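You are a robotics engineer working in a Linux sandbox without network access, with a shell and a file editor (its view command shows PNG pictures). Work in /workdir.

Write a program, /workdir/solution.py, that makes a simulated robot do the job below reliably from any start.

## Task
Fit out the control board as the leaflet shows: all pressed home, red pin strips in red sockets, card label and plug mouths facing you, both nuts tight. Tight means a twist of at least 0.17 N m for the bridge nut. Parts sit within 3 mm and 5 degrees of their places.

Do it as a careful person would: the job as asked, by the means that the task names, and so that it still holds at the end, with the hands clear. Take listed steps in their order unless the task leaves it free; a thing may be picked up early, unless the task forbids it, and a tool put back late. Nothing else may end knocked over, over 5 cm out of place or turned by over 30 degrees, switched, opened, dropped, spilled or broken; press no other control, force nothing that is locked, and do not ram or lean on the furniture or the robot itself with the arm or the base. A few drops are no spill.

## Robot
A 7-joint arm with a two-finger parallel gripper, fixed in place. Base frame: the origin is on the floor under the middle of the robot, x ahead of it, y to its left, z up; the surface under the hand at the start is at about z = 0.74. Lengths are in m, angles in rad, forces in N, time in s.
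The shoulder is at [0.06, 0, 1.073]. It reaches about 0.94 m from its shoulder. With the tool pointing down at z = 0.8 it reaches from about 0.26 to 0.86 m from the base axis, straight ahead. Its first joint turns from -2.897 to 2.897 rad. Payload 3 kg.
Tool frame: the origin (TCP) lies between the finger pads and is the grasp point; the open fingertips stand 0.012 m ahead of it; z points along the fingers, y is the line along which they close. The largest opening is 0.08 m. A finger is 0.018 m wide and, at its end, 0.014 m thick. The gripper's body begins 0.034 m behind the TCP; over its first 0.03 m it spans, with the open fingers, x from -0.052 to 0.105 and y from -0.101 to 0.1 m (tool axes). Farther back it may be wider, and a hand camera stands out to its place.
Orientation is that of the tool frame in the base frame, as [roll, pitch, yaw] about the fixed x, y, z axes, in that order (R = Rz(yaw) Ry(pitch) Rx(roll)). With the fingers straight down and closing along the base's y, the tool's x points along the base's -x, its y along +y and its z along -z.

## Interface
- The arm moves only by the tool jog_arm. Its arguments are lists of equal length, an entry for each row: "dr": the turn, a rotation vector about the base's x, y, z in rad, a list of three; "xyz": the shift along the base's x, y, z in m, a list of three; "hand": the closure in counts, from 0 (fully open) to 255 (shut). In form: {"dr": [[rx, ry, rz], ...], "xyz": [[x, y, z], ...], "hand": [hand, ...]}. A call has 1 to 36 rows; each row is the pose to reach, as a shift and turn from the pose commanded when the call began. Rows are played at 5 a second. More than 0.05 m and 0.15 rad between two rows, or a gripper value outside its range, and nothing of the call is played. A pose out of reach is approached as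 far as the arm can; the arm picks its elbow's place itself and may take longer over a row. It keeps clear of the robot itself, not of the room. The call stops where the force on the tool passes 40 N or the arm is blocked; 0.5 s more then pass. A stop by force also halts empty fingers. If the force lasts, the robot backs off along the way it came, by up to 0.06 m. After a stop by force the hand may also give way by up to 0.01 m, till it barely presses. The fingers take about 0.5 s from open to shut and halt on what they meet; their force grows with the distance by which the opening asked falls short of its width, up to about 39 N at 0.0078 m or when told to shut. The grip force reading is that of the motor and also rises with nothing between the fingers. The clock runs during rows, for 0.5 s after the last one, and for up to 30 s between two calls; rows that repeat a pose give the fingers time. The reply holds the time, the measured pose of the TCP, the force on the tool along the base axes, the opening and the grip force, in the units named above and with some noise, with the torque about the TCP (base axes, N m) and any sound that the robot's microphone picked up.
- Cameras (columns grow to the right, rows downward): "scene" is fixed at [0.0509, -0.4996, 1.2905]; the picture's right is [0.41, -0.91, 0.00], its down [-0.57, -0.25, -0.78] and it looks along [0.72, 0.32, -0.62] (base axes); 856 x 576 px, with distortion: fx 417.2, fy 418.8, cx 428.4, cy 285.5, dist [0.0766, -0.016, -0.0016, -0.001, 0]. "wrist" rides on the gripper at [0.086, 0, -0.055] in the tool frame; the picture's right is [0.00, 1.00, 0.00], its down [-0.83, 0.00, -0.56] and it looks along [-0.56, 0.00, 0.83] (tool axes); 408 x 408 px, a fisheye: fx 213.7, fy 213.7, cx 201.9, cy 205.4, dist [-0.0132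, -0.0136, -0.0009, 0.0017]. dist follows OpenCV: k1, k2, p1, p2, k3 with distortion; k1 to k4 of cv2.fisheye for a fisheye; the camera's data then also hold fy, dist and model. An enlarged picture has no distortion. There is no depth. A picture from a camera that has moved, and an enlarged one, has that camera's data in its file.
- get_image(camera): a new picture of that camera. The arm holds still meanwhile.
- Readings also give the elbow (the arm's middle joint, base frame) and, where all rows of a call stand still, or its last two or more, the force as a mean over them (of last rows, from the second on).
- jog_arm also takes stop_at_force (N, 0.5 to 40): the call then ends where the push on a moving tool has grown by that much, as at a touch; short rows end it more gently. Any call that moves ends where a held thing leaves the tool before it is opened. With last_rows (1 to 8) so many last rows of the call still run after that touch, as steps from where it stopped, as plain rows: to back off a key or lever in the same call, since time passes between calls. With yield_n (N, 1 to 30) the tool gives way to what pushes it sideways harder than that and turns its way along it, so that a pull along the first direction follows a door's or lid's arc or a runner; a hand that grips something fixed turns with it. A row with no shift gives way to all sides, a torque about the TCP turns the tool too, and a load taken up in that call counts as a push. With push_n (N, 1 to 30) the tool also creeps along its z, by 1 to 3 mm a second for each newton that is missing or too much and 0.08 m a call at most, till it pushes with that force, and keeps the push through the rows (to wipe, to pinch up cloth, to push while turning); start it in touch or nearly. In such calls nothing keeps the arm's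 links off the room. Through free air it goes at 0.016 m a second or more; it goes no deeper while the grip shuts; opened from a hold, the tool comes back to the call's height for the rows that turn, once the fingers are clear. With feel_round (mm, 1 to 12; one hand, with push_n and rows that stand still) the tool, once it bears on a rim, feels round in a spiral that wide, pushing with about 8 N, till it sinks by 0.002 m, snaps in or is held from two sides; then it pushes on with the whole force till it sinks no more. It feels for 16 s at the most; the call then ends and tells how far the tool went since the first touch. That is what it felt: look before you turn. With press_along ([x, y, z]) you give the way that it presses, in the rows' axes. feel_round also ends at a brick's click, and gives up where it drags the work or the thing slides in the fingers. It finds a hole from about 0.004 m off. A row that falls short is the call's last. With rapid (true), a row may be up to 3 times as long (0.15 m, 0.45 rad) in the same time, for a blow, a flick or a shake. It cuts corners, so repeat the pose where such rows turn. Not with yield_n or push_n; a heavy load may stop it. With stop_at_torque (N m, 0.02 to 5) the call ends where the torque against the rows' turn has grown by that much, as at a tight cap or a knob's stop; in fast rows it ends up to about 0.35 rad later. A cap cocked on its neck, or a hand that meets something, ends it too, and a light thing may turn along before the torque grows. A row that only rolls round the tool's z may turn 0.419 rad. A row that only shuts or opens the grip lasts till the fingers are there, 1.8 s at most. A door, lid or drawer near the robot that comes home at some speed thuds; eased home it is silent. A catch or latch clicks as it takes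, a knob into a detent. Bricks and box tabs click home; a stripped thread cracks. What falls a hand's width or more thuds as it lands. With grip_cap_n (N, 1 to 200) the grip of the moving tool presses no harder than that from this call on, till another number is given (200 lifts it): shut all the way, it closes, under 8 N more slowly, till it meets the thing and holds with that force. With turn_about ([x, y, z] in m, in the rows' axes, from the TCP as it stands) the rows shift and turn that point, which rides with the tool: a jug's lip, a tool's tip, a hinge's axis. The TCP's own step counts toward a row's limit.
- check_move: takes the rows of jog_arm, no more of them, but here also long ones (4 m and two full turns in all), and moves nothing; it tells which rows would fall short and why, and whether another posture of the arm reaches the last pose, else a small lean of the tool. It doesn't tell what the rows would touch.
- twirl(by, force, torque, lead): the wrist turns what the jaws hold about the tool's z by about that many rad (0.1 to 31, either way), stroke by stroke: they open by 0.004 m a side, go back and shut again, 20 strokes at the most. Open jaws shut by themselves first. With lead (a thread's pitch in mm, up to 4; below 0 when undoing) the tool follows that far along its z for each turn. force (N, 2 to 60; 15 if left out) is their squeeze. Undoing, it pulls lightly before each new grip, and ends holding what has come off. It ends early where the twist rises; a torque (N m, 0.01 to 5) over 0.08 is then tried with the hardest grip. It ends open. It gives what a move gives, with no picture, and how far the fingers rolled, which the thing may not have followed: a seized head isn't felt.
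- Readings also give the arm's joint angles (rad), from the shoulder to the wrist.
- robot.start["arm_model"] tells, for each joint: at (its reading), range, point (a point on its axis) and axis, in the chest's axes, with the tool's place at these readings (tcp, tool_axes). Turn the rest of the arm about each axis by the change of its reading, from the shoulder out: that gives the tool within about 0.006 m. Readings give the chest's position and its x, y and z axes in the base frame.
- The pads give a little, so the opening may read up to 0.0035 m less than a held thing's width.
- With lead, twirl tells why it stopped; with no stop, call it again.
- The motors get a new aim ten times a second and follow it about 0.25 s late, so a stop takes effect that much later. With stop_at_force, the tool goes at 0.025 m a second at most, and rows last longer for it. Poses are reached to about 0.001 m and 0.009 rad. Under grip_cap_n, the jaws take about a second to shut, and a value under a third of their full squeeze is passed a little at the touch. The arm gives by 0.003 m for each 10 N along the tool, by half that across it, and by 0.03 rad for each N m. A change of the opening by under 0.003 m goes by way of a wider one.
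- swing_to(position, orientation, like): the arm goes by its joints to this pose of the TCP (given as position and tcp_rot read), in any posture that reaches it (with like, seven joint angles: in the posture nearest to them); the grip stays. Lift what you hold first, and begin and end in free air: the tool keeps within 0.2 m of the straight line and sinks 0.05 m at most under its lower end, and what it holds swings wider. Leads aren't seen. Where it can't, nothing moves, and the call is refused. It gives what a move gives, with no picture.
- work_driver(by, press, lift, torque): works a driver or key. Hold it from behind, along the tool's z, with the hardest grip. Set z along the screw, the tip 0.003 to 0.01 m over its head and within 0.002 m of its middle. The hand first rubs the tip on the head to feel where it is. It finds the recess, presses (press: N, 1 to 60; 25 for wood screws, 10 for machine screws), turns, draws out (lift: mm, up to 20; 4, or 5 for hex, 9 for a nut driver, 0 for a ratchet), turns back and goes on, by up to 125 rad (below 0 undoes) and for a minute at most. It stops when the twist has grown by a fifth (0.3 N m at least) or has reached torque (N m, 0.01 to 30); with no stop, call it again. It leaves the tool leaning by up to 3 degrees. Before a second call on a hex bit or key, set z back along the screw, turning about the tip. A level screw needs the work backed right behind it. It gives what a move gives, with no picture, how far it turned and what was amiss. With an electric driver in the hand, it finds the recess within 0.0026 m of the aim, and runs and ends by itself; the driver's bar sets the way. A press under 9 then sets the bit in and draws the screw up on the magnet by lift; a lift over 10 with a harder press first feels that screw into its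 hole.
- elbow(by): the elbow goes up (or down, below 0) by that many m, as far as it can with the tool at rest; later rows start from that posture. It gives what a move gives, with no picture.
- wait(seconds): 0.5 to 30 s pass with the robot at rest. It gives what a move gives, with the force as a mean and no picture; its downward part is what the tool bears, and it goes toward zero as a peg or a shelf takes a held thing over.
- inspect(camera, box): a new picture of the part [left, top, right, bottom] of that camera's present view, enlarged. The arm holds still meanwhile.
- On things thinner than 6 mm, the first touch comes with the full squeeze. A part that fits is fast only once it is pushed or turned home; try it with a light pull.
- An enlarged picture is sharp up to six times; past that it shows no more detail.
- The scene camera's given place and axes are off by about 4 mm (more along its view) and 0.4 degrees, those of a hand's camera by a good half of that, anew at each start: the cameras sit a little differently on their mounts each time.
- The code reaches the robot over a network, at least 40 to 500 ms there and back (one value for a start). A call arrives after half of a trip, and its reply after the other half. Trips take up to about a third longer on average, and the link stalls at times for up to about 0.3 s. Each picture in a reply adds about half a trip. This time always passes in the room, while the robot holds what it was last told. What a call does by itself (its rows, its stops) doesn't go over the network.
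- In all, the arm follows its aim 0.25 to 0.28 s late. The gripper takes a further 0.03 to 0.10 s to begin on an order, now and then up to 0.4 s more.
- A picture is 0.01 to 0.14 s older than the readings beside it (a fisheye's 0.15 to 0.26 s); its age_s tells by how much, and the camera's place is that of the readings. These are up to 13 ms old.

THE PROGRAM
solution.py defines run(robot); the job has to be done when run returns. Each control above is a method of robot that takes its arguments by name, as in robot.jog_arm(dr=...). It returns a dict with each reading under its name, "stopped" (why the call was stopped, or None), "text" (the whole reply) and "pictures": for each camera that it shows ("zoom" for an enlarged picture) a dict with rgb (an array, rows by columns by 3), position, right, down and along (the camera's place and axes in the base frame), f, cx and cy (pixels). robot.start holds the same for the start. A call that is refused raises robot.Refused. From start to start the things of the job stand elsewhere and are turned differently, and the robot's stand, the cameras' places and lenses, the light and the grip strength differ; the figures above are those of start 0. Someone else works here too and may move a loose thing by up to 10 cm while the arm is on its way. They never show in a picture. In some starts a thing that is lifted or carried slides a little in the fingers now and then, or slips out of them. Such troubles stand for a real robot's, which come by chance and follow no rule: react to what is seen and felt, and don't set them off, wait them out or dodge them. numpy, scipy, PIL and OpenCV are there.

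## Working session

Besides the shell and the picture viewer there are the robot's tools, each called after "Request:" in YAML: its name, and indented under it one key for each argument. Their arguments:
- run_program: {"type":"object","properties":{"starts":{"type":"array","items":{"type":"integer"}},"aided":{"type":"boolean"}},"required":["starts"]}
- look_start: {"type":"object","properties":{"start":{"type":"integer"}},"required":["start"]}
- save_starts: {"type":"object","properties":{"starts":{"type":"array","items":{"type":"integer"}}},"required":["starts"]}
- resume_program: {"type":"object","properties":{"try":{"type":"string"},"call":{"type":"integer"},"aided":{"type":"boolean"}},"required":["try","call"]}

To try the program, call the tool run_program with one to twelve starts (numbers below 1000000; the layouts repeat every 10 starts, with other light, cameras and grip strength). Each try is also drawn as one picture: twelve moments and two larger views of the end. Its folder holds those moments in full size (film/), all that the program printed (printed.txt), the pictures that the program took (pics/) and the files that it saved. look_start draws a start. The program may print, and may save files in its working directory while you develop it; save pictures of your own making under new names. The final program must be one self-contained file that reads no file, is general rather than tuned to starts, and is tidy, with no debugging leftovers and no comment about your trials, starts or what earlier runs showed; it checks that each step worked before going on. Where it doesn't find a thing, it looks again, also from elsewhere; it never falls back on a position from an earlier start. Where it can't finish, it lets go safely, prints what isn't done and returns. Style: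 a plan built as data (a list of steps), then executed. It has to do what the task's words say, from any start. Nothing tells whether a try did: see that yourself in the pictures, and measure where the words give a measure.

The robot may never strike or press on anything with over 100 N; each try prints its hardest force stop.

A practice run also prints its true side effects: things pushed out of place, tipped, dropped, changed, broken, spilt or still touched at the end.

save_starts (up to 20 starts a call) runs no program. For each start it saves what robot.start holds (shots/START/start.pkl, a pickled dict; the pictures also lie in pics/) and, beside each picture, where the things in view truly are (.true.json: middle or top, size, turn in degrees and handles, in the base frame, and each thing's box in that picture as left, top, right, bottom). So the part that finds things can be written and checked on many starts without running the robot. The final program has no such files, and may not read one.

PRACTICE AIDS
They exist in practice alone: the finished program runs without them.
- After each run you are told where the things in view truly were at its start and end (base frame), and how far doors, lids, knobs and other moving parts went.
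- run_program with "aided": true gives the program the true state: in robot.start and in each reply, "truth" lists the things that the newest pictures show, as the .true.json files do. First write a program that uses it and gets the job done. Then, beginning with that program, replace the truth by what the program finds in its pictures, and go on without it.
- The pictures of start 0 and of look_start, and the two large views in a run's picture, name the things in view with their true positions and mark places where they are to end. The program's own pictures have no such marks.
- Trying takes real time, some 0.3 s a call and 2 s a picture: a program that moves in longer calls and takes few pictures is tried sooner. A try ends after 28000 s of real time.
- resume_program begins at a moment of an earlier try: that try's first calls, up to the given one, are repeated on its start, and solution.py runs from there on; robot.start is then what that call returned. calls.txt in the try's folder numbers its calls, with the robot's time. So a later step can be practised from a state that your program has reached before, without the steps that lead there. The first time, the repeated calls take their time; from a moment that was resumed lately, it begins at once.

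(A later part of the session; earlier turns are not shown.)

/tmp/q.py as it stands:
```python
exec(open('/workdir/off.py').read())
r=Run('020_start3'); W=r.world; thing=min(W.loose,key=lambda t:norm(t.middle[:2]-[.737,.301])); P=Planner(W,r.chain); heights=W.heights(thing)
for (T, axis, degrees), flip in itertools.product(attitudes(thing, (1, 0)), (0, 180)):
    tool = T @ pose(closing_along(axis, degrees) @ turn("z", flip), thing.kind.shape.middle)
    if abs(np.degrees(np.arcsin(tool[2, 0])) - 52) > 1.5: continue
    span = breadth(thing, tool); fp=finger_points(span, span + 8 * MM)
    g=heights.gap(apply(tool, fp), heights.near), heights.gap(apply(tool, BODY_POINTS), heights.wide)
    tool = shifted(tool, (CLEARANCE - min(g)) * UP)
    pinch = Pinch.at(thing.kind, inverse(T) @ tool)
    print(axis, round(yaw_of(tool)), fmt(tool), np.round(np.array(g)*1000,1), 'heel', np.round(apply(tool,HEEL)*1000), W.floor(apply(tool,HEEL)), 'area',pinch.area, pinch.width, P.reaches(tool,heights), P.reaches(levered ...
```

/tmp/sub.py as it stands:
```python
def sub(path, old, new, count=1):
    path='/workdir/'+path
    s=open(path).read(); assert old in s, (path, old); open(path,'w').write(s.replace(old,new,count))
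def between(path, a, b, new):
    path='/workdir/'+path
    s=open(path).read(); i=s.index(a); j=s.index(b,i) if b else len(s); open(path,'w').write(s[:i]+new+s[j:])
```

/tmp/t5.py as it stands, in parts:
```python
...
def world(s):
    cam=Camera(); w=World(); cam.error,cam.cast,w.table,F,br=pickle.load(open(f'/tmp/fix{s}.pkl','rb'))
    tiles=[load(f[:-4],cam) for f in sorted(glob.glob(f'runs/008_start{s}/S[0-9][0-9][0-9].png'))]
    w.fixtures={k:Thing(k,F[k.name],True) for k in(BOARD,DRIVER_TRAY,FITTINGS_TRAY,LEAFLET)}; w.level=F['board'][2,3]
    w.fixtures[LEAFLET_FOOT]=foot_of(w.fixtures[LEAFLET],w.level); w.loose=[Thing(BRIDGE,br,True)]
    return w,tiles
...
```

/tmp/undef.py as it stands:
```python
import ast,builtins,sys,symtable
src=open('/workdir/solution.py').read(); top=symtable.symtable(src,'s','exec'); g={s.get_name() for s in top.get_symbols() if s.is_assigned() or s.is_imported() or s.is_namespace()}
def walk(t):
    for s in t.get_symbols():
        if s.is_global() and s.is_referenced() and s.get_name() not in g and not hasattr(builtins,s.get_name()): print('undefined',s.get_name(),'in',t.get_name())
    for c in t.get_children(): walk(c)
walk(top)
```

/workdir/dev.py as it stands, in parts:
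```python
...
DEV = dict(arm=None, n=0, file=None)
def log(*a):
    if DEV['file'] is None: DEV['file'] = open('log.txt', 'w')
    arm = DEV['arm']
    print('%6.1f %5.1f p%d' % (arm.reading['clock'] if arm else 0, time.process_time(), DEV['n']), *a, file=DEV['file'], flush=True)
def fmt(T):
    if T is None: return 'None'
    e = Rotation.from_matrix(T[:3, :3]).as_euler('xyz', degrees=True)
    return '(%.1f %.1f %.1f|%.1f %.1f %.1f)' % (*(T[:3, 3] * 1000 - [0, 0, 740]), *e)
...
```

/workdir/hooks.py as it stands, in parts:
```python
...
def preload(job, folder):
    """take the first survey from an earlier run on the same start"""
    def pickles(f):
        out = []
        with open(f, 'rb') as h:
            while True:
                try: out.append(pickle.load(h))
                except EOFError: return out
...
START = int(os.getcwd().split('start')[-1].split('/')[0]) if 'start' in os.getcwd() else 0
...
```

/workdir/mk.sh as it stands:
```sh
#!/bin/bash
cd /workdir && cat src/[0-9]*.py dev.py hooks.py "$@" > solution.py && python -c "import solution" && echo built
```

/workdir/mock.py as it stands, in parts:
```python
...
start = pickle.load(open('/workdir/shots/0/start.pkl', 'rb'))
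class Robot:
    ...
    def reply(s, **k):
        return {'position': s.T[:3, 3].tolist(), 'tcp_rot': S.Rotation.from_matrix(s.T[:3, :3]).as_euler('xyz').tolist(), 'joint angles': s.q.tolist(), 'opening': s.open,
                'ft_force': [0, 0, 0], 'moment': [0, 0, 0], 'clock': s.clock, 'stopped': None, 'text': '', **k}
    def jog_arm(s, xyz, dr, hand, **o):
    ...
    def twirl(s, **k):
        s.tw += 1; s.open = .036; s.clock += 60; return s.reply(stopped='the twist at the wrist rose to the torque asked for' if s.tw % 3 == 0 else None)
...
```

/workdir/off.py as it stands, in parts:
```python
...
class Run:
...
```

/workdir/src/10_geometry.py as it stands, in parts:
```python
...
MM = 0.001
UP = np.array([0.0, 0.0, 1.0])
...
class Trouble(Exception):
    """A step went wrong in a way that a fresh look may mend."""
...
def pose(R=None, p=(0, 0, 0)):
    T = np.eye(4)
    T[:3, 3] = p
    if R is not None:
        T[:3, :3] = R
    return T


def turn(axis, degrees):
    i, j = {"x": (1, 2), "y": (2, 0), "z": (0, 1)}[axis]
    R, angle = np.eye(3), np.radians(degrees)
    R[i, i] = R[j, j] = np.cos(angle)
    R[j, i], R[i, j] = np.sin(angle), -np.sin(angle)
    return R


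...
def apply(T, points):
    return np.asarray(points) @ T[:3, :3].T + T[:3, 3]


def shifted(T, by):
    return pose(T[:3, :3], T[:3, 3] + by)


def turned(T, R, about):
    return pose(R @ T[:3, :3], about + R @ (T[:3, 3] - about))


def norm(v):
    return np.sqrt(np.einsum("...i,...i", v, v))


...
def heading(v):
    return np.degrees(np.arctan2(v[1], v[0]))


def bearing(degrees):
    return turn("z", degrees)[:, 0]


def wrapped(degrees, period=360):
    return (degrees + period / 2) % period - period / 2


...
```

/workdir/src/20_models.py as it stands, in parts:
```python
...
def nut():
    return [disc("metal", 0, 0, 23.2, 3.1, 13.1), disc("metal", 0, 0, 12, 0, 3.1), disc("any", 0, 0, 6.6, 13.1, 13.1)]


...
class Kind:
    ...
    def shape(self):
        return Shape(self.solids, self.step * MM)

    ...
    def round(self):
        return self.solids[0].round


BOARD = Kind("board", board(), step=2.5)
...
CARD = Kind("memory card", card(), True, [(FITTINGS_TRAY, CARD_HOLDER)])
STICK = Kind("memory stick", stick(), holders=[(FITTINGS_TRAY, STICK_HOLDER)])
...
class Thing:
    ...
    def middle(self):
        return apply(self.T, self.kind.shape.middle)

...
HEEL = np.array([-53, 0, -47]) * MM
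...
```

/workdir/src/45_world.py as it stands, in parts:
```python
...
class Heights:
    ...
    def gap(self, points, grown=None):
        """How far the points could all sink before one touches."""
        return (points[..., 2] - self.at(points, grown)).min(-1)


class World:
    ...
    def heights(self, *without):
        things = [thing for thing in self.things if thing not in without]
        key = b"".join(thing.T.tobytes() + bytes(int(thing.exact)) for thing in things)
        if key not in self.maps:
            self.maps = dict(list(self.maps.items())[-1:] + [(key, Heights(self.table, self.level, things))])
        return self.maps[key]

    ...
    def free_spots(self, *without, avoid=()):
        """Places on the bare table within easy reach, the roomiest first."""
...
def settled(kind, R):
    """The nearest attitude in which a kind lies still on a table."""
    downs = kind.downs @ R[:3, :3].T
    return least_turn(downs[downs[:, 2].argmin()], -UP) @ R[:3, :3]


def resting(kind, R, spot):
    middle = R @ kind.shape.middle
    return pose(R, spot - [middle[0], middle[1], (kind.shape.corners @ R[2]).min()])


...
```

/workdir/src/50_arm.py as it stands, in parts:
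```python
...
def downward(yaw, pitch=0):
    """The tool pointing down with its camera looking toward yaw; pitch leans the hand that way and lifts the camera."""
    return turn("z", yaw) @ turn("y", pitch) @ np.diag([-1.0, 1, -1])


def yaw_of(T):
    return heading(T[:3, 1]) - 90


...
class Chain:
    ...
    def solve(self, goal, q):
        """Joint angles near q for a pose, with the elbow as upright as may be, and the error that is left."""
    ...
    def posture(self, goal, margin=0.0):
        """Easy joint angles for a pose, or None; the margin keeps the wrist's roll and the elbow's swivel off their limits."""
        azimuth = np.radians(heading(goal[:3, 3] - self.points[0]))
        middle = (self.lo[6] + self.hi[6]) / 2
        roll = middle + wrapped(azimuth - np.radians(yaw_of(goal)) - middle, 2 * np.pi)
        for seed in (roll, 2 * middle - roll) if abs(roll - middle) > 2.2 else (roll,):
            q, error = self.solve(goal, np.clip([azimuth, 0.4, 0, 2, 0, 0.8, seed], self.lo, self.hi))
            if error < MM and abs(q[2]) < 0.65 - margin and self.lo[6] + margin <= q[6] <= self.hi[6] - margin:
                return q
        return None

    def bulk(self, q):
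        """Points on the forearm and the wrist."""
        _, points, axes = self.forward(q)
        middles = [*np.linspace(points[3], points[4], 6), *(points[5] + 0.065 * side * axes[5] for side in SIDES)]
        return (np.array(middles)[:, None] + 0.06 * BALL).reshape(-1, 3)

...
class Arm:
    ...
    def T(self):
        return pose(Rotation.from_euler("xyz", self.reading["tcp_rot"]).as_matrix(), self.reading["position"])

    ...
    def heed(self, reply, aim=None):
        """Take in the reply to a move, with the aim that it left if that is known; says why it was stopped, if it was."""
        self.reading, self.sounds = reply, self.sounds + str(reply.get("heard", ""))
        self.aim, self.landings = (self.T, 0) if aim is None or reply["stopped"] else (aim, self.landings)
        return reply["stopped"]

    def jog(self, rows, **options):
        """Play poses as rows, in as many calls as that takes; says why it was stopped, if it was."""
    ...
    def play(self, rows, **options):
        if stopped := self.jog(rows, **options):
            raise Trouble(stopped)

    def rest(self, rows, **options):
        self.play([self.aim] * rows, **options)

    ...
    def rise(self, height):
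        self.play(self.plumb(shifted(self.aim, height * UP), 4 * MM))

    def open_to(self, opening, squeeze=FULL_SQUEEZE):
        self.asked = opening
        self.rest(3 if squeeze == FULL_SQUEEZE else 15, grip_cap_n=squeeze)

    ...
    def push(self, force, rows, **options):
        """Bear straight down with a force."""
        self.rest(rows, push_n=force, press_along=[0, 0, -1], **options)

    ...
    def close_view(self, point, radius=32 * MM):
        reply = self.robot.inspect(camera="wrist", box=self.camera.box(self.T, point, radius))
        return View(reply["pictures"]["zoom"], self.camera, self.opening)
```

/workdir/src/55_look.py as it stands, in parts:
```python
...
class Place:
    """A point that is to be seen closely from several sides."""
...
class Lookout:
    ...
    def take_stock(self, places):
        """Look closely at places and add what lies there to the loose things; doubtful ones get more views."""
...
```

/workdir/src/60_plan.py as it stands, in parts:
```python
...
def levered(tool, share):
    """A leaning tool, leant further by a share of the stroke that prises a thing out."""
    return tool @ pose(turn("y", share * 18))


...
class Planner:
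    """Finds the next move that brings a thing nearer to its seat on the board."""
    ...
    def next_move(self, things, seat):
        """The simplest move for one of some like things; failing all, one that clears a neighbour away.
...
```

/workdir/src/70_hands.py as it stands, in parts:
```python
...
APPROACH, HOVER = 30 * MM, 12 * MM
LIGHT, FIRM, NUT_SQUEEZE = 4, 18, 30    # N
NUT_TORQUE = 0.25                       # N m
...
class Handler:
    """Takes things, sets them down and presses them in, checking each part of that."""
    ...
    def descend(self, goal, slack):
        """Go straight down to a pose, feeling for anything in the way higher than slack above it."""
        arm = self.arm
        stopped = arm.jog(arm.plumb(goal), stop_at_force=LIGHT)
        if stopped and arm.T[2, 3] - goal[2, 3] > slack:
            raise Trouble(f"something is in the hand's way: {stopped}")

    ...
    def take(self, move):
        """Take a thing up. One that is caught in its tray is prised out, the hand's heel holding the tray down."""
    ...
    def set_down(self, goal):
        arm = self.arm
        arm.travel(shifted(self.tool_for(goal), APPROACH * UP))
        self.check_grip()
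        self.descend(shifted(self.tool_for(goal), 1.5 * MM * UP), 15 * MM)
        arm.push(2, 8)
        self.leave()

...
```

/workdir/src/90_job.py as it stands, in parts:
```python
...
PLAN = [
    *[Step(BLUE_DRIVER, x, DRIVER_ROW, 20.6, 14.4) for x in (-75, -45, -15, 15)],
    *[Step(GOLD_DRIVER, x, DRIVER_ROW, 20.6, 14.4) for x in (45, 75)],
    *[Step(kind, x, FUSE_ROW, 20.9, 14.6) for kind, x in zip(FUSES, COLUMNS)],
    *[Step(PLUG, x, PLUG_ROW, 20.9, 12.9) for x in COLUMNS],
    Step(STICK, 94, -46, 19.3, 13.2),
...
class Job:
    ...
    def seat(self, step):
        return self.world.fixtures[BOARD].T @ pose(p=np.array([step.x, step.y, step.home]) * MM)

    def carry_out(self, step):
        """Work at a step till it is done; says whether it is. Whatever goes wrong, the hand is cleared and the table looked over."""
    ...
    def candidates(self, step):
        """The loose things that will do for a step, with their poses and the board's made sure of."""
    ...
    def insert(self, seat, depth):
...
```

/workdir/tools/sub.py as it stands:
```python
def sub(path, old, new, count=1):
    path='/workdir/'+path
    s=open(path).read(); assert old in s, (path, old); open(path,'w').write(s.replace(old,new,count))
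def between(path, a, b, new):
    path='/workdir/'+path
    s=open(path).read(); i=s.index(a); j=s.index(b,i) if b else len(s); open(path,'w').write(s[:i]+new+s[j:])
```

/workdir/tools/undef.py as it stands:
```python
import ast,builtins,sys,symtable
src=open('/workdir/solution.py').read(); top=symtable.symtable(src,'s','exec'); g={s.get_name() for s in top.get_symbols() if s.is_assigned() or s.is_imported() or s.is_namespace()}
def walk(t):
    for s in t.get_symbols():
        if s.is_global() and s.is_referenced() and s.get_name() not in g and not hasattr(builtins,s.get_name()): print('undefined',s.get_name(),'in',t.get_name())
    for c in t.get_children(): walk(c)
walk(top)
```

```bash
cd /workdir; cat >> /tmp/q.py <<'EOF'
    for t in (tool, levered(tool,1)):
        q=r.chain.posture(t); print('    ', None if q is None else (np.round(q,2), round(1000*heights.gap(r.chain.bulk(q),heights.wide))), r.chain.posture(t,.14) is not None)
print(r.chain.lo,r.chain.hi)
for c in pickles('runs/032_start23/calls.pkl')[:14]: print(c['call'][0], c.get('joint angles'), c.get('tcp_rot'))
EOF
python /tmp/q.py | cut -c1-170
```

```text
1 48 (737.0 300.7 28.2|180.0 -50.9 -131.8) [-8.3 -4.5] heel [784. 353. 757.] 0.7402 area 13.5 0.015349999999999999 False False True
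     None False
     None False
1 -132 (737.0 300.7 23.9|-180.0 -51.1 48.2) [-3.9  1.7] heel [690. 249. 752.] 0.7442000009591662 area 40.25 0.015349999999999999 False False True
     (array([ 0.04,  1.15,  0.2 ,  1.51, -1.12, -0.44, -2.7 ]), -13) True
     None False
0 -42 (737.0 300.7 142.8|-180.0 -52.1 138.2) [  -8.2 -122.8] heel [789. 254. 870.] 0.7402 area 0.0 0.0 False False True
     None False
     None False
0 -222 (737.0 300.7 28.1|180.0 -52.9 -41.8) [-8.1 -4.1] heel [685. 347. 754.] 0.7442000009591662 area 14.25 0.020300000000000002 True True True
     (array([ 0.62,  1.02, -0.08,  1.4 , -1.21,  0.9 , -0.93]), 63) True
     (array([ 0.69,  1.11, -0.09,  1.33, -1.44,  1.14, -0.75]), 33) True
[-2.76234 -1.62788 -2.76234  0.65    -2.76234 -0.47596 -3.54774] [2.76234 1.62788 2.76234 2.93687 2.76234 3.02414 1.97694]
jog_arm [-0.03, 0.726, 0.597, 1.7, 1.592, 0.051, 1.014] [-3.134, -0.902, 0.831]
swing_to [0.415, 0.627, 0.031, 1.721, 1.785, 0.311, 1.079] [-3.136, -0.907, 0.838]
jog_arm [0.417, 0.623, 0.031, 1.721, 1.778, 0.304, 1.079] [3.133, -0.906, 0.848]
jog_arm [0.401, 0.866, 0.03, 1.587, 2.042, 0.354, 0.789] [-3.136, -0.908, 0.838]
jog_arm [0.403, 0.866, 0.03, 1.587, 2.042, 0.353, 0.789] [-3.136, -0.908, 0.838]
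jog_arm [0.405, 0.932, 0.024, 1.543, 2.093, 0.368, 0.733] [-3.136, -0.908, 0.838]
jog_arm [0.405, 0.932, 0.024, 1.543, 2.094, 0.368, 0.733] [-3.136, -0.908, 0.836]
jog_arm [0.356, 0.913, 0.019, 1.623, 2.368, 0.609, 0.442] [3.138, -1.122, 0.842]
jog_arm [0.349, 0.899, 0.023, 1.637, 2.384, 0.634, 0.422] [3.131, -1.148, 0.846]
inspect None None
jog_arm [0.351, 0.911, 0.023, 1.627, 2.379, 0.623, 0.428] [3.138, -1.134, 0.839]
jog_arm [0.346, 0.909, 0.024, 1.634, 2.389, 0.641, 0.419] [-3.138, -1.15, 0.833]
jog_arm [0.387, 0.92, 0.035, 1.559, 2.119, 0.387, 0.7] [-3.131, -0.93, 0.833]
jog_arm [0.391, 0.929, 0.033, 1.55, 2.128, 0.386, 0.688] [-3.141, -0.929, 0.845]
```

```bash
cd /workdir; cat > /tmp/q2.py <<'EOF'
exec(open('/workdir/off.py').read())
for d in sorted(glob.glob('runs/03[13]_start*')):
    q=np.array([c['joint angles'] for c in pickles(d+'/calls.pkl') if 'joint angles' in c]); print(d, 'q6 min %.2f'%q[:,5].min(), np.round(q[q[:,5].argmin()],2), 'q5 max %.2f'%np.abs(q[:,4]).max())
r=Run('020_start3'); ch=r.chain
for yaw in (-120,-132,-145,-160,180,150,120):
  print(yaw,[ (lambda q: None if q is None else tuple(np.round(q[4:],1).tolist()))(ch.posture(pose(downward(yaw,p),(0.737,0.3,0.74+z)))) for p,z in ((52,.22),(52,.17),(52,.075),(52,.025),(70,.03))])
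EOF
python /tmp/q2.py
```

```text
runs/031_start20 q6 min -0.38 [ 1.64  0.72 -0.86  2.61 -0.65 -0.38  1.46] q5 max 2.02
runs/031_start21 q6 min -0.06 [-0.7   0.92  0.39  1.8   0.52 -0.06 -1.06] q5 max 2.35
runs/031_start24 q6 min -0.45 [-0.73  0.76  0.49  2.34  0.26 -0.44 -0.68] q5 max 2.13
runs/031_start25 q6 min -0.31 [-0.64  0.92  0.53  1.95  0.59 -0.31 -1.04] q5 max 1.73
runs/031_start26 q6 min -0.22 [-0.87  0.96  0.73  1.82  1.31 -0.22 -2.02] q5 max 2.07
runs/031_start27 q6 min -0.25 [-0.74  0.95  0.59  1.86  0.78 -0.25 -1.33] q5 max 1.24
runs/031_start28 q6 min 0.04 [-0.1   0.3  -0.04  2.8   0.26  0.04 -3.06] q5 max 2.18
runs/031_start29 q6 min -0.41 [-0.61  0.57  0.77  2.7   1.08 -0.42 -1.18] q5 max 1.76
runs/033_start20 q6 min -0.14 [-0.77  0.94  0.52  1.8   0.74 -0.14 -1.33] q5 max 1.18
runs/033_start21 q6 min 0.01 [ 0.63  0.75 -0.33  1.89 -1.59  0.01  2.04] q5 max 2.11
runs/033_start22 q6 min 0.18 [ 0.7   0.98 -0.25  1.53 -1.    0.18  1.56] q5 max 1.80
runs/033_start24 q6 min -0.02 [ 0.85  0.98 -0.47  1.7  -0.6  -0.02  1.28] q5 max 2.01
runs/033_start26 q6 min -0.23 [-0.9   0.97  0.74  1.88  1.06 -0.23 -1.8 ] q5 max 1.83
runs/033_start28 q6 min 0.13 [-0.7   0.44  0.03  2.52  0.52  0.13 -1.3 ] q5 max 1.57
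runs/033_start29 q6 min -0.05 [-0.7   0.92  0.39  1.8   0.51 -0.05 -1.05] q5 max 1.76
runs/033_start3 q6 min 0.03 [ 0.17  0.34  0.    2.78 -0.1   0.03  0.1 ] q5 max 1.97
-120 [(1.5, 0.5, 1.2), (1.6, 0.5, 1.1), (1.7, 0.5, 0.9), (1.8, 0.5, 0.8), (2.1, 0.8, 0.5)]
-132 [(1.6, 0.3, 1.2), (1.8, 0.3, 1.1), (-1.2, -0.4, -2.7), (-1.1, -0.5, -2.7), None]
-145 [(-0.6, -0.3, -2.9), (-0.6, -0.4, -2.9), (-0.3, -0.5, -3.2), None, None]
-160 [(0.2, -0.3, -3.2), (0.2, -0.4, -3.2), None, None, None]
180 [(-1.6, 0.2, -1.2), None, (0.8, -0.3, -3.1), (0.9, -0.4, -3.2), None]
150 [(-1.2, 0.8, -1.2), (-1.3, 0.8, -1.1), (-1.4, 0.7, -1.0), (-1.4, 0.7, -0.9), (-1.7, 1.0, -0.7)]
120 [(-0.9, 1.3, -1.1), (-0.9, 1.3, -1.1), (-0.9, 1.2, -1.0), (-0.9, 1.2, -1.0), (-1.1, 1.4, -0.9)]
```

```bash
cd /workdir; cat > /tmp/q2.py <<'EOF'
exec(open('/workdir/off.py').read())
r=Run('020_start3'); ch=r.chain
for p in (50.5,53.5):
 for yaw in (-128,-130,-132,-134,-136,-138,-140):
  print(p,yaw,[ (lambda q: None if q is None else tuple(np.round(q[4:],1).tolist()))(ch.posture(pose(downward(yaw,p),(0.737,0.3,0.74+z)))) for z in (.29,.22,.17,.13)])
EOF
python /tmp/q2.py
```

```text
50.5 -128 [(1.3, 0.4, 1.5), (1.5, 0.3, 1.3), (1.6, 0.3, 1.2), (1.7, 0.4, 1.0)]
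50.5 -130 [(1.3, 0.3, 1.6), (1.5, 0.3, 1.3), (1.7, 0.3, 1.1), (1.8, 0.3, 1.0)]
50.5 -132 [(1.3, 0.3, 1.6), (1.6, 0.3, 1.3), (1.7, 0.3, 1.1), (-0.8, -0.2, -3.1)]
50.5 -134 [(1.3, 0.3, 1.6), (1.6, 0.2, 1.3), (-0.7, -0.2, -3.1), (-0.9, -0.3, -3.0)]
50.5 -136 [(1.3, 0.2, 1.6), (1.6, 0.2, 1.3), (-0.8, -0.2, -3.0), (-0.9, -0.3, -2.8)]
50.5 -138 [(1.3, 0.2, 1.6), (-0.6, -0.2, -3.1), (-0.8, -0.3, -2.9), (-0.9, -0.3, -2.8)]
50.5 -140 [(1.3, 0.2, 1.7), (-0.6, -0.2, -3.1), (-0.8, -0.3, -2.9), (-0.8, -0.4, -2.8)]
53.5 -128 [(1.4, 0.4, 1.4), (1.6, 0.4, 1.2), (1.8, 0.4, 1.0), (1.9, 0.4, 0.9)]
53.5 -130 [(1.4, 0.3, 1.4), (1.7, 0.3, 1.2), (1.8, 0.4, 1.0), (-1.0, -0.2, -3.0)]
53.5 -132 [(1.5, 0.3, 1.4), (1.7, 0.3, 1.2), (-1.0, -0.2, -3.0), (-1.2, -0.4, -2.7)]
53.5 -134 [(1.5, 0.3, 1.4), (1.7, 0.3, 1.2), (-1.1, -0.3, -2.8), (-1.1, -0.4, -2.6)]
53.5 -136 [(1.5, 0.2, 1.4), (-0.8, -0.2, -3.0), (-1.1, -0.4, -2.7), (-1.0, -0.5, -2.7)]
53.5 -138 [(1.5, 0.2, 1.5), (-0.9, -0.3, -2.8), (-1.0, -0.4, -2.7), (-0.9, -0.5, -2.7)]
53.5 -140 [(1.5, 0.2, 1.5), (-0.9, -0.3, -2.8), (-0.8, -0.4, -2.7), (-0.8, -0.5, -2.8)]
```

```bash
cd /workdir; cat > /tmp/ed5.py <<'EOF'
import sys; sys.path.insert(0,'/tmp')
from sub import *
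sub('src/50_arm.py','''        for seed in (roll, 2 * middle - roll) if abs(roll - middle) > 2.2 else (roll,):
            q, error = self.solve(goal, np.clip([azimuth, 0.4, 0, 2, 0, 0.8, seed], self.lo, self.hi))
            if error < MM and abs(q[2]) < 0.65 - margin and self.lo[6] + margin <= q[6] <= self.hi[6] - margin:
                return q
        return None
''','''        solved = (self.solve(goal, np.clip([azimuth, 0.4, 0, 2, 0, 0.8, seed], self.lo, self.hi))
                  for seed in ((roll, 2 * middle - roll) if abs(roll - middle) > 2.2 else (roll,)))
        easy = [q for q, error in solved
                if error < MM and abs(q[2]) < 0.65 - margin and self.lo[6] + margin <= q[6] <= self.hi[6] - margin]
        return max(easy, key=lambda q: q[5] > 0, default=None)
''')
EOF
python /tmp/ed5.py; python /tmp/q2.py | awk 'NR%3==0'; cat > /tmp/q.py <<'EOF'
exec(open('/workdir/off.py').read())
r=Run('020_start3'); W=r.world; th=min(W.loose,key=lambda t:norm(t.middle[:2]-[.737,.301])); st=PLAN[0]; S=W.fixtures[BOARD].T@pose(p=np.array([st.x,st.y,st.home])*MM)
P=Planner(W,r.chain)
for k in range(3):
    W.snags.append(th.middle); m=P.next_move([th],S); tool=m.start@m.pinch.G; print(fmt(tool), np.round(apply(tool,HEEL)*1000), np.round(m.pinch.G[:3,3]*1000,1))
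EOF
python /tmp/q.py
```

```text
50.5 -132 [(1.3, 0.3, 1.6), (1.6, 0.3, 1.3), (1.7, 0.3, 1.1), (1.8, 0.3, 1.0)]
50.5 -138 [(1.3, 0.2, 1.6), (1.6, 0.2, 1.3), (-0.8, -0.3, -2.9), (-0.9, -0.3, -2.8)]
53.5 -130 [(1.4, 0.3, 1.4), (1.7, 0.3, 1.2), (1.8, 0.4, 1.0), (1.9, 0.4, 0.9)]
53.5 -136 [(1.5, 0.2, 1.4), (1.8, 0.2, 1.2), (-1.1, -0.4, -2.7), (-1.0, -0.5, -2.7)]
   0.0   1.2 p0 MOVE table blue driver (737.3 300.5 8.2|1.9 0.1 -131.8) -> [420.  70.] [x y138 p53>y0 p53 a14 w20.3 o28.3 c0.0]
(737.0 300.7 28.1|180.0 -52.9 -41.8) [685. 347. 754.] [ 0.   0.3 19.9]
   0.0   1.2 p0 MOVE table blue driver (737.3 300.5 8.2|1.9 0.1 -131.8) -> [420.  70.] [x y138 p53>y0 p53 a14 w20.3 o28.3 c0.0]
(737.0 300.7 28.1|180.0 -52.9 -41.8) [685. 347. 754.] [ 0.   0.3 19.9]
   0.0   1.3 p0 MOVE table blue driver (737.3 300.5 8.2|1.9 0.1 -131.8) -> [420.  70.] [x y138 p53>y0 p53 a14 w20.3 o28.3 c0.0]
(737.0 300.7 28.1|180.0 -52.9 -41.8) [685. 347. 754.] [ 0.   0.3 19.9]
```

```bash
cd /workdir; cat > /tmp/q2.py <<'EOF'
exec(open('/workdir/off.py').read())
r=Run('020_start3'); ch=r.chain; rng=np.random.default_rng(0)
def make(mode):
    def posture(goal, margin=0.0):
        self=ch
        azimuth = np.radians(heading(goal[:3, 3] - self.points[0])); middle = (self.lo[6] + self.hi[6]) / 2
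        roll = middle + wrapped(azimuth - np.radians(yaw_of(goal)) - middle, 2 * np.pi); s=np.sign(middle-roll)
        seeds=[(0,roll)]
        if abs(roll-middle)>2.2: seeds.append((0,2*middle-roll) if mode<2 else (1.2*s,2*middle-roll-0.6*s) if mode==2 else (1.7*s,2*middle-roll-1.1*s))
        solved=(self.solve(goal, np.clip([azimuth, 0.4, 0, 2, a, 0.8, b], self.lo, self.hi)) for a,b in seeds)
        easy=[q for q, error in solved if error < MM and abs(q[2]) < 0.65 - margin and self.lo[6] + margin <= q[6] <= self.hi[6] - margin]
        return max(easy, key=lambda q: q[5] > 0 and mode>0, default=None)
    return posture
P=[]
for i in range(700):
    az=rng.uniform(-40,40); rad=rng.uniform(.42,.88)
    P.append(pose(downward(az+180+rng.uniform(-56,56),rng.choice([0,0,-30,20,35,45,52])),np.r_[(rad*bearing(az))[:2],0.765]))
for mode in range(4):
    f=make(mode); ok=fol=0
    for T in P:
        if f(T,.14) is None or f(shifted(T,.05*UP)) is None: continue
        ok+=1; q=f(shifted(T,.145*UP))
        if q is None: continue
        for z in (.1,.06,.03,0): q,e=ch.solve(shifted(T,z*UP),q)
        fol+= e<MM and abs(q[2])<.8
    print(mode,ok,fol,[(lambda q: None if q is None else tuple(np.round(q[4:],1).tolist()))(f(pose(downward(y,p),(0.737,0.3,0.74+z)))) for y,p,z in ((-134,52,.17),(-134,52,.025),(-134,70,.03))])
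EOF
python /tmp/q2.py
```

```text
0 406 394 [(-0.9, -0.2, -3.0), (-0.9, -0.5, -2.8), None]
1 406 393 [(1.8, 0.3, 1.1), (-0.9, -0.5, -2.8), None]
2 459 438 [(1.8, 0.3, 1.1), (2.2, 0.3, 0.7), (2.5, 0.7, 0.3)]
3 460 439 [(1.8, 0.3, 1.1), (2.2, 0.3, 0.7), (2.5, 0.7, 0.3)]
```

```bash
cd /workdir; cat > /tmp/ed6.py <<'EOF'
import sys; sys.path.insert(0,'/tmp')
from sub import *
sub('src/50_arm.py','''        solved = (self.solve(goal, np.clip([azimuth, 0.4, 0, 2, 0, 0.8, seed], self.lo, self.hi))
                  for seed in ((roll, 2 * middle - roll) if abs(roll - middle) > 2.2 else (roll,)))
''','''        side = np.sign(middle - roll)
        wrists = [(0, 0.8, roll)] + [(1.2 * side, 0.8, 2 * middle - roll - 0.6 * side)] * bool(abs(roll - middle) > 2.2)
        solved = (self.solve(goal, np.clip([azimuth, 0.4, 0, 2, *wrist], self.lo, self.hi)) for wrist in wrists)
''')
EOF
python /tmp/ed6.py; python /tmp/q.py
cat > t_c.py <<'EOF'
def only_near(job, step, near):
    every = job.candidates
    like = sorted((t.middle for t in job.world.loose if t.kind is step.kind), key=lambda m: norm(m[:2] - np.array(near) * MM)); others = like[1:]
    def only(step):
        things = [t for t in every(step) if all(norm((t.middle - o)[:2]) > 30 * MM for o in others)]
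        if not things: job.searches += 1; raise Trouble('target not in sight')
        return things
    job.candidates = only
    print('step', job.carry_out(step)); job.candidates = every
def knock_over(job, step):
    things = job.candidates(step); move = job.planner.next_move(things, job.seat(step)); h = job.handler
    h.take(move); spot = next(job.world.free_spots())
    h.set_down(resting(step.kind, turn('z', 40) @ turn('x', 14) @ np.eye(3) if 0 else turn('z', 25) @ move.start[:3, :3] @ turn('x', 16), spot))
    job.lookout.take_stock([Place(spot + 8 * MM * UP)])
def probe(self, nut):
    arm, grip = self.arm, apply(nut.T, [0, 0, 16.5 * MM]); stud = arm.T[:2, 3]
    for _ in range(2):
        arm.heed(arm.robot.twirl(by=25, force=NUT_SQUEEZE, torque=NUT_TORQUE, lead=1)); arm.asked, arm.load = arm.opening, None
        self.descend(pose(downward(yaw_of(arm.T)), (*stud, grip[2])), 2.5 * MM)
    def nutyaw(): return [t['yaw'] for t in arm.reading.get('truth', ()) if 'nut' in t['name'] and norm(np.array(t['centre'][:2]) - stud) < .02] + [t['yaw'] for t in arm.reading.get('truth', ()) if t['name'] == 'control board']
    for stroke in range(7):
        back = np.degrees(arm.q[6] + 0.9); A = pose(downward(yaw_of(arm.T)), (*stud, grip[2]))
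        arm.play([turned(A, turn('z', back * s), A[:3, 3]) for s in np.linspace(0, 1, int(abs(back) / 7) + 3)[1:]])
        arm.close_view(apply(nut.T, [0, 0, .008]), 0.03); zero = []
        for _ in range(3): arm.rest(2); zero.append(arm.reading['moment'][2])
        arm.open_to(0); arm.push(1, 5, yield_n=1); out = []; y0 = nutyaw()
        if stroke % 3 == 2:
            A = arm.aim; st = arm.jog([turned(A, turn('z', -4 * k), A[:3, 3]) for k in range(1, 33)], stop_at_torque=0.2); out = [round(wrapped(yaw_of(A) - yaw_of(arm.T))), str(st)[:40], arm.reading['moment'][2]]
            for _ in range(4): arm.rest(2); out.append(arm.reading['moment'][2])
        else:
            for k in range(10):
                A = arm.aim; arm.jog([turned(A, turn('z', -7 * j), A[:3, 3]) for j in (1, 2)]); out.append(arm.reading['moment'][2])
            for _ in range(2): arm.rest(3); out.append(arm.reading['moment'][2])
        log('PROBE', stroke, 'zero', zero, 'g', arm.reading['gripper_force'], out, y0, nutyaw(), np.round(arm.force, 1), arm.reading.get('heard'))
        arm.open_to(36 * MM)
    arm.rise(APPROACH)
def _run(robot):
    job = Job(robot); preload(job, '/workdir/runs/' + ('020_start3' if START == 3 else '030_start%d' % START))
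    if START == 3: only_near(job, PLAN[0], (737, 301))
    elif START == 24:
        job.carry_out(PLAN[12]); knock_over(job, PLAN[13]); print(job.carry_out(PLAN[13]))
    elif START == 28:
        knock_over(job, PLAN[12]); print(job.carry_out(PLAN[12])); knock_over(job, PLAN[13]); print(job.carry_out(PLAN[13]))
    else:
        Handler.tighten = probe; job.carry_out(PLAN[16]); job.carry_out(PLAN[17])
DEV['limit'] = 800; DEV['step_limit'] = 600
EOF
./mk.sh t_c.py; python /tmp/undef.py; sed -i "s/'moment': \[0, 0, 0\],/'moment': [0, 0, 0], 'gripper_force': 0,/" mock.py; for f in 020_start3 030_start24 030_start20 030_start28 030_start21 030_start29 030_start25 030_start26; do (timeout 200 python mock.py $f 0 1 2>&1 | tail -8 | tr '\n' ';' | cut -c1-400; echo " <- $f") & [ $(jobs -r | wc -l) -ge 2 ] && wait -n; done; wait; grep -E "MOVE" /tmp/mock_start2[48]/log.txt | cut -c1-220
```

```text
   0.0   1.2 p0 MOVE table blue driver (737.3 300.5 8.2|1.9 0.1 -131.8) -> [420.  70.] [y y-132 p51>y0 p51 a40 w15.3 o23.7 c0.0]
(737.0 300.7 23.9|-180.0 -51.1 48.2) [690. 249. 752.] [-0.   0.  15.7]
   0.0   1.3 p0 MOVE table blue driver (737.3 300.5 8.2|1.9 0.1 -131.8) -> [420.  70.] [x y138 p53>y0 p53 a14 w20.3 o28.3 c0.0]
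(737.0 300.7 28.1|180.0 -52.9 -41.8) [685. 347. 754.] [ 0.   0.3 19.9]
   0.0   1.3 p0 MOVE table blue driver (737.3 300.5 8.2|1.9 0.1 -131.8) -> [420.  70.] [y y-132 p51>y0 p51 a40 w15.3 o23.7 c0.0]
(737.0 300.7 23.9|-180.0 -51.1 48.2) [690. 249. 752.] [-0.   0.  15.7]
built
step True;188 MB 60 s 2 cpu 40 pics;
 <- 020_start3
True;189 MB 180 s 5 cpu 46 pics;
 <- 030_start24
188 MB 478 s 5 cpu 58 pics;
 <- 030_start20
True;True;190 MB 214 s 5 cpu 49 pics;
 <- 030_start28
194 MB 484 s 5 cpu 58 pics;
 <- 030_start21
190 MB 532 s 6 cpu 62 pics;
 <- 030_start29
187 MB 475 s 5 cpu 57 pics;
 <- 030_start25
190 MB 533 s 6 cpu 62 pics;
 <- 030_start26
/tmp/mock_start24/log.txt:   0.0   2.4 p37 MOVE socket memory stick (581.3 -324.5 4.9|-0.3 -1.0 89.1) -> [639. -44.] [y y89 p-1>y-90 p-0 a288 w7.9 o18.1 c0.0]
/tmp/mock_start24/log.txt:  65.8   4.3 p40 MOVE socket memory card (583.0 -266.7 3.7|-0.0 0.0 -89.8) -> [683. -37.] [y y-90 p0>y-90 p-0 a324 w2.2 o12.2 c0.0]
/tmp/mock_start24/log.txt: 120.6   4.6 p43 MOVE socket memory card (682.8 -37.4 11.8|0.0 0.0 -89.8) -> [683. -37.] [y y-90 p0>y-90 p-0 a324 w2.2 o12.2 c0.0]
/tmp/mock_start28/log.txt:   0.0   2.3 p37 MOVE socket memory stick (581.0 -274.6 4.9|0.0 0.0 -91.4) -> [595.  -3.] [y y-91 p0>y-86 p-0 a288 w7.9 o17.9 c0.0]
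/tmp/mock_start28/log.txt:  46.4   3.1 p40 MOVE socket memory stick (581.0 -274.6 4.9|-0.0 -0.0 -91.4) -> [595.  -3.] [y y-91 p-0>y-86 p-0 a288 w7.9 o17.9 c0.0]
/tmp/mock_start28/log.txt: 106.8   4.5 p43 MOVE socket memory card (582.4 -216.8 3.9|-0.0 0.0 -89.9) -> [638.   6.] [y y-90 p0>y-86 p-0 a324 w2.2 o12.2 c0.0]
/tmp/mock_start28/log.txt: 153.0   4.7 p46 MOVE socket memory card (582.4 -216.8 3.9|0.0 -0.0 -89.9) -> [638.   6.] [y y-90 p-0>y-86 p-0 a324 w2.2 o12.2 c0.0]
```

```bash
cd /workdir; cat > /tmp/q.py <<'EOF'
exec(open('/workdir/off.py').read())
for name,kind,idx,rx,yaw in (('030_start24',CARD,13,90,25),('030_start28',CARD,13,-90,70),('030_start28',STICK,12,90,25)):
    r=Run(name); W=r.world; st=PLAN[idx]; S=W.fixtures[BOARD].T@pose(p=np.array([st.x,st.y,st.home])*MM); P=Planner(W,r.chain)
    W.loose=[t for t in W.loose if t.kind not in (CARD,STICK) or (t.kind is CARD and kind is STICK)]
    W.loose.append(Thing(kind,resting(kind,turn('z',yaw)@turn('x',rx),next(W.free_spots())),True))
    for it in range(5):
        m=P.next_move([W.loose[-1]],S)
        if not m or m.way=='socket': break
        W.loose.remove(m.thing); T=m.goal; R=settled(kind,T)
        W.loose.append(Thing(kind,T if m.way in('drag','rake') else pose(R,T[:3,3]) if m.way=='holder' else resting(kind,R,np.r_[apply(T,kind.shape.middle)[:2],apply(T,kind.shape.corners)[:,2].min()]),True))
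EOF
timeout 500 python /tmp/q.py | cut -c1-200
```

```text
   0.0   3.2 p0 MOVE table memory card (383.2 324.5 1.1|90.0 0.0 25.0) -> [ 672. -208.] [x y115 p0>y-5 p-0 a27 w24.0 o34.0 c3.6]
   0.0   3.5 p0 MOVE holder memory card (672.2 -207.8 13.6|90.0 0.0 -95.0) -> [ 581. -266.] [x y-5 p-33>y0 p54 a28 w24.0 o34.0 c8.1]
   0.0   3.5 p0 MOVE socket memory card (581.3 -266.4 4.0|-0.0 0.0 -89.9) -> [683. -37.] [y y-90 p-0>y-90 p-0 a324 w2.2 o12.2 c0.0]
   0.0   4.8 p0 MOVE table memory card (415.0 -305.5 1.1|-90.0 0.0 70.0) -> [672. -94.] [x y-20 p0>y10 p-0 a27 w24.0 o34.0 c3.2]
   0.0   4.9 p0 MOVE holder memory card (671.8 -94.2 13.6|-90.0 0.0 100.0) -> [ 581. -217.] [x y10 p-33>y-180 p54 a22 w24.0 o34.0 c8.6]
   0.0   5.0 p0 MOVE socket memory card (581.1 -217.0 4.1|0.0 0.0 -90.0) -> [638.   6.] [y y-90 p0>y-86 p-0 a324 w2.2 o12.2 c0.0]
   0.0   7.3 p0 MOVE holder memory stick (391.9 -282.6 4.0|90.0 0.0 25.0) -> [ 581. -275.] [x y-65 p51>y0 p-39 a52 w15.8 o25.8 c6.0]
   0.0   7.4 p0 MOVE socket memory stick (581.1 -275.0 5.3|0.0 -0.0 90.0) -> [595.  -3.] [y y90 p-0>y-86 p-0 a288 w7.9 o17.9 c0.0]
```

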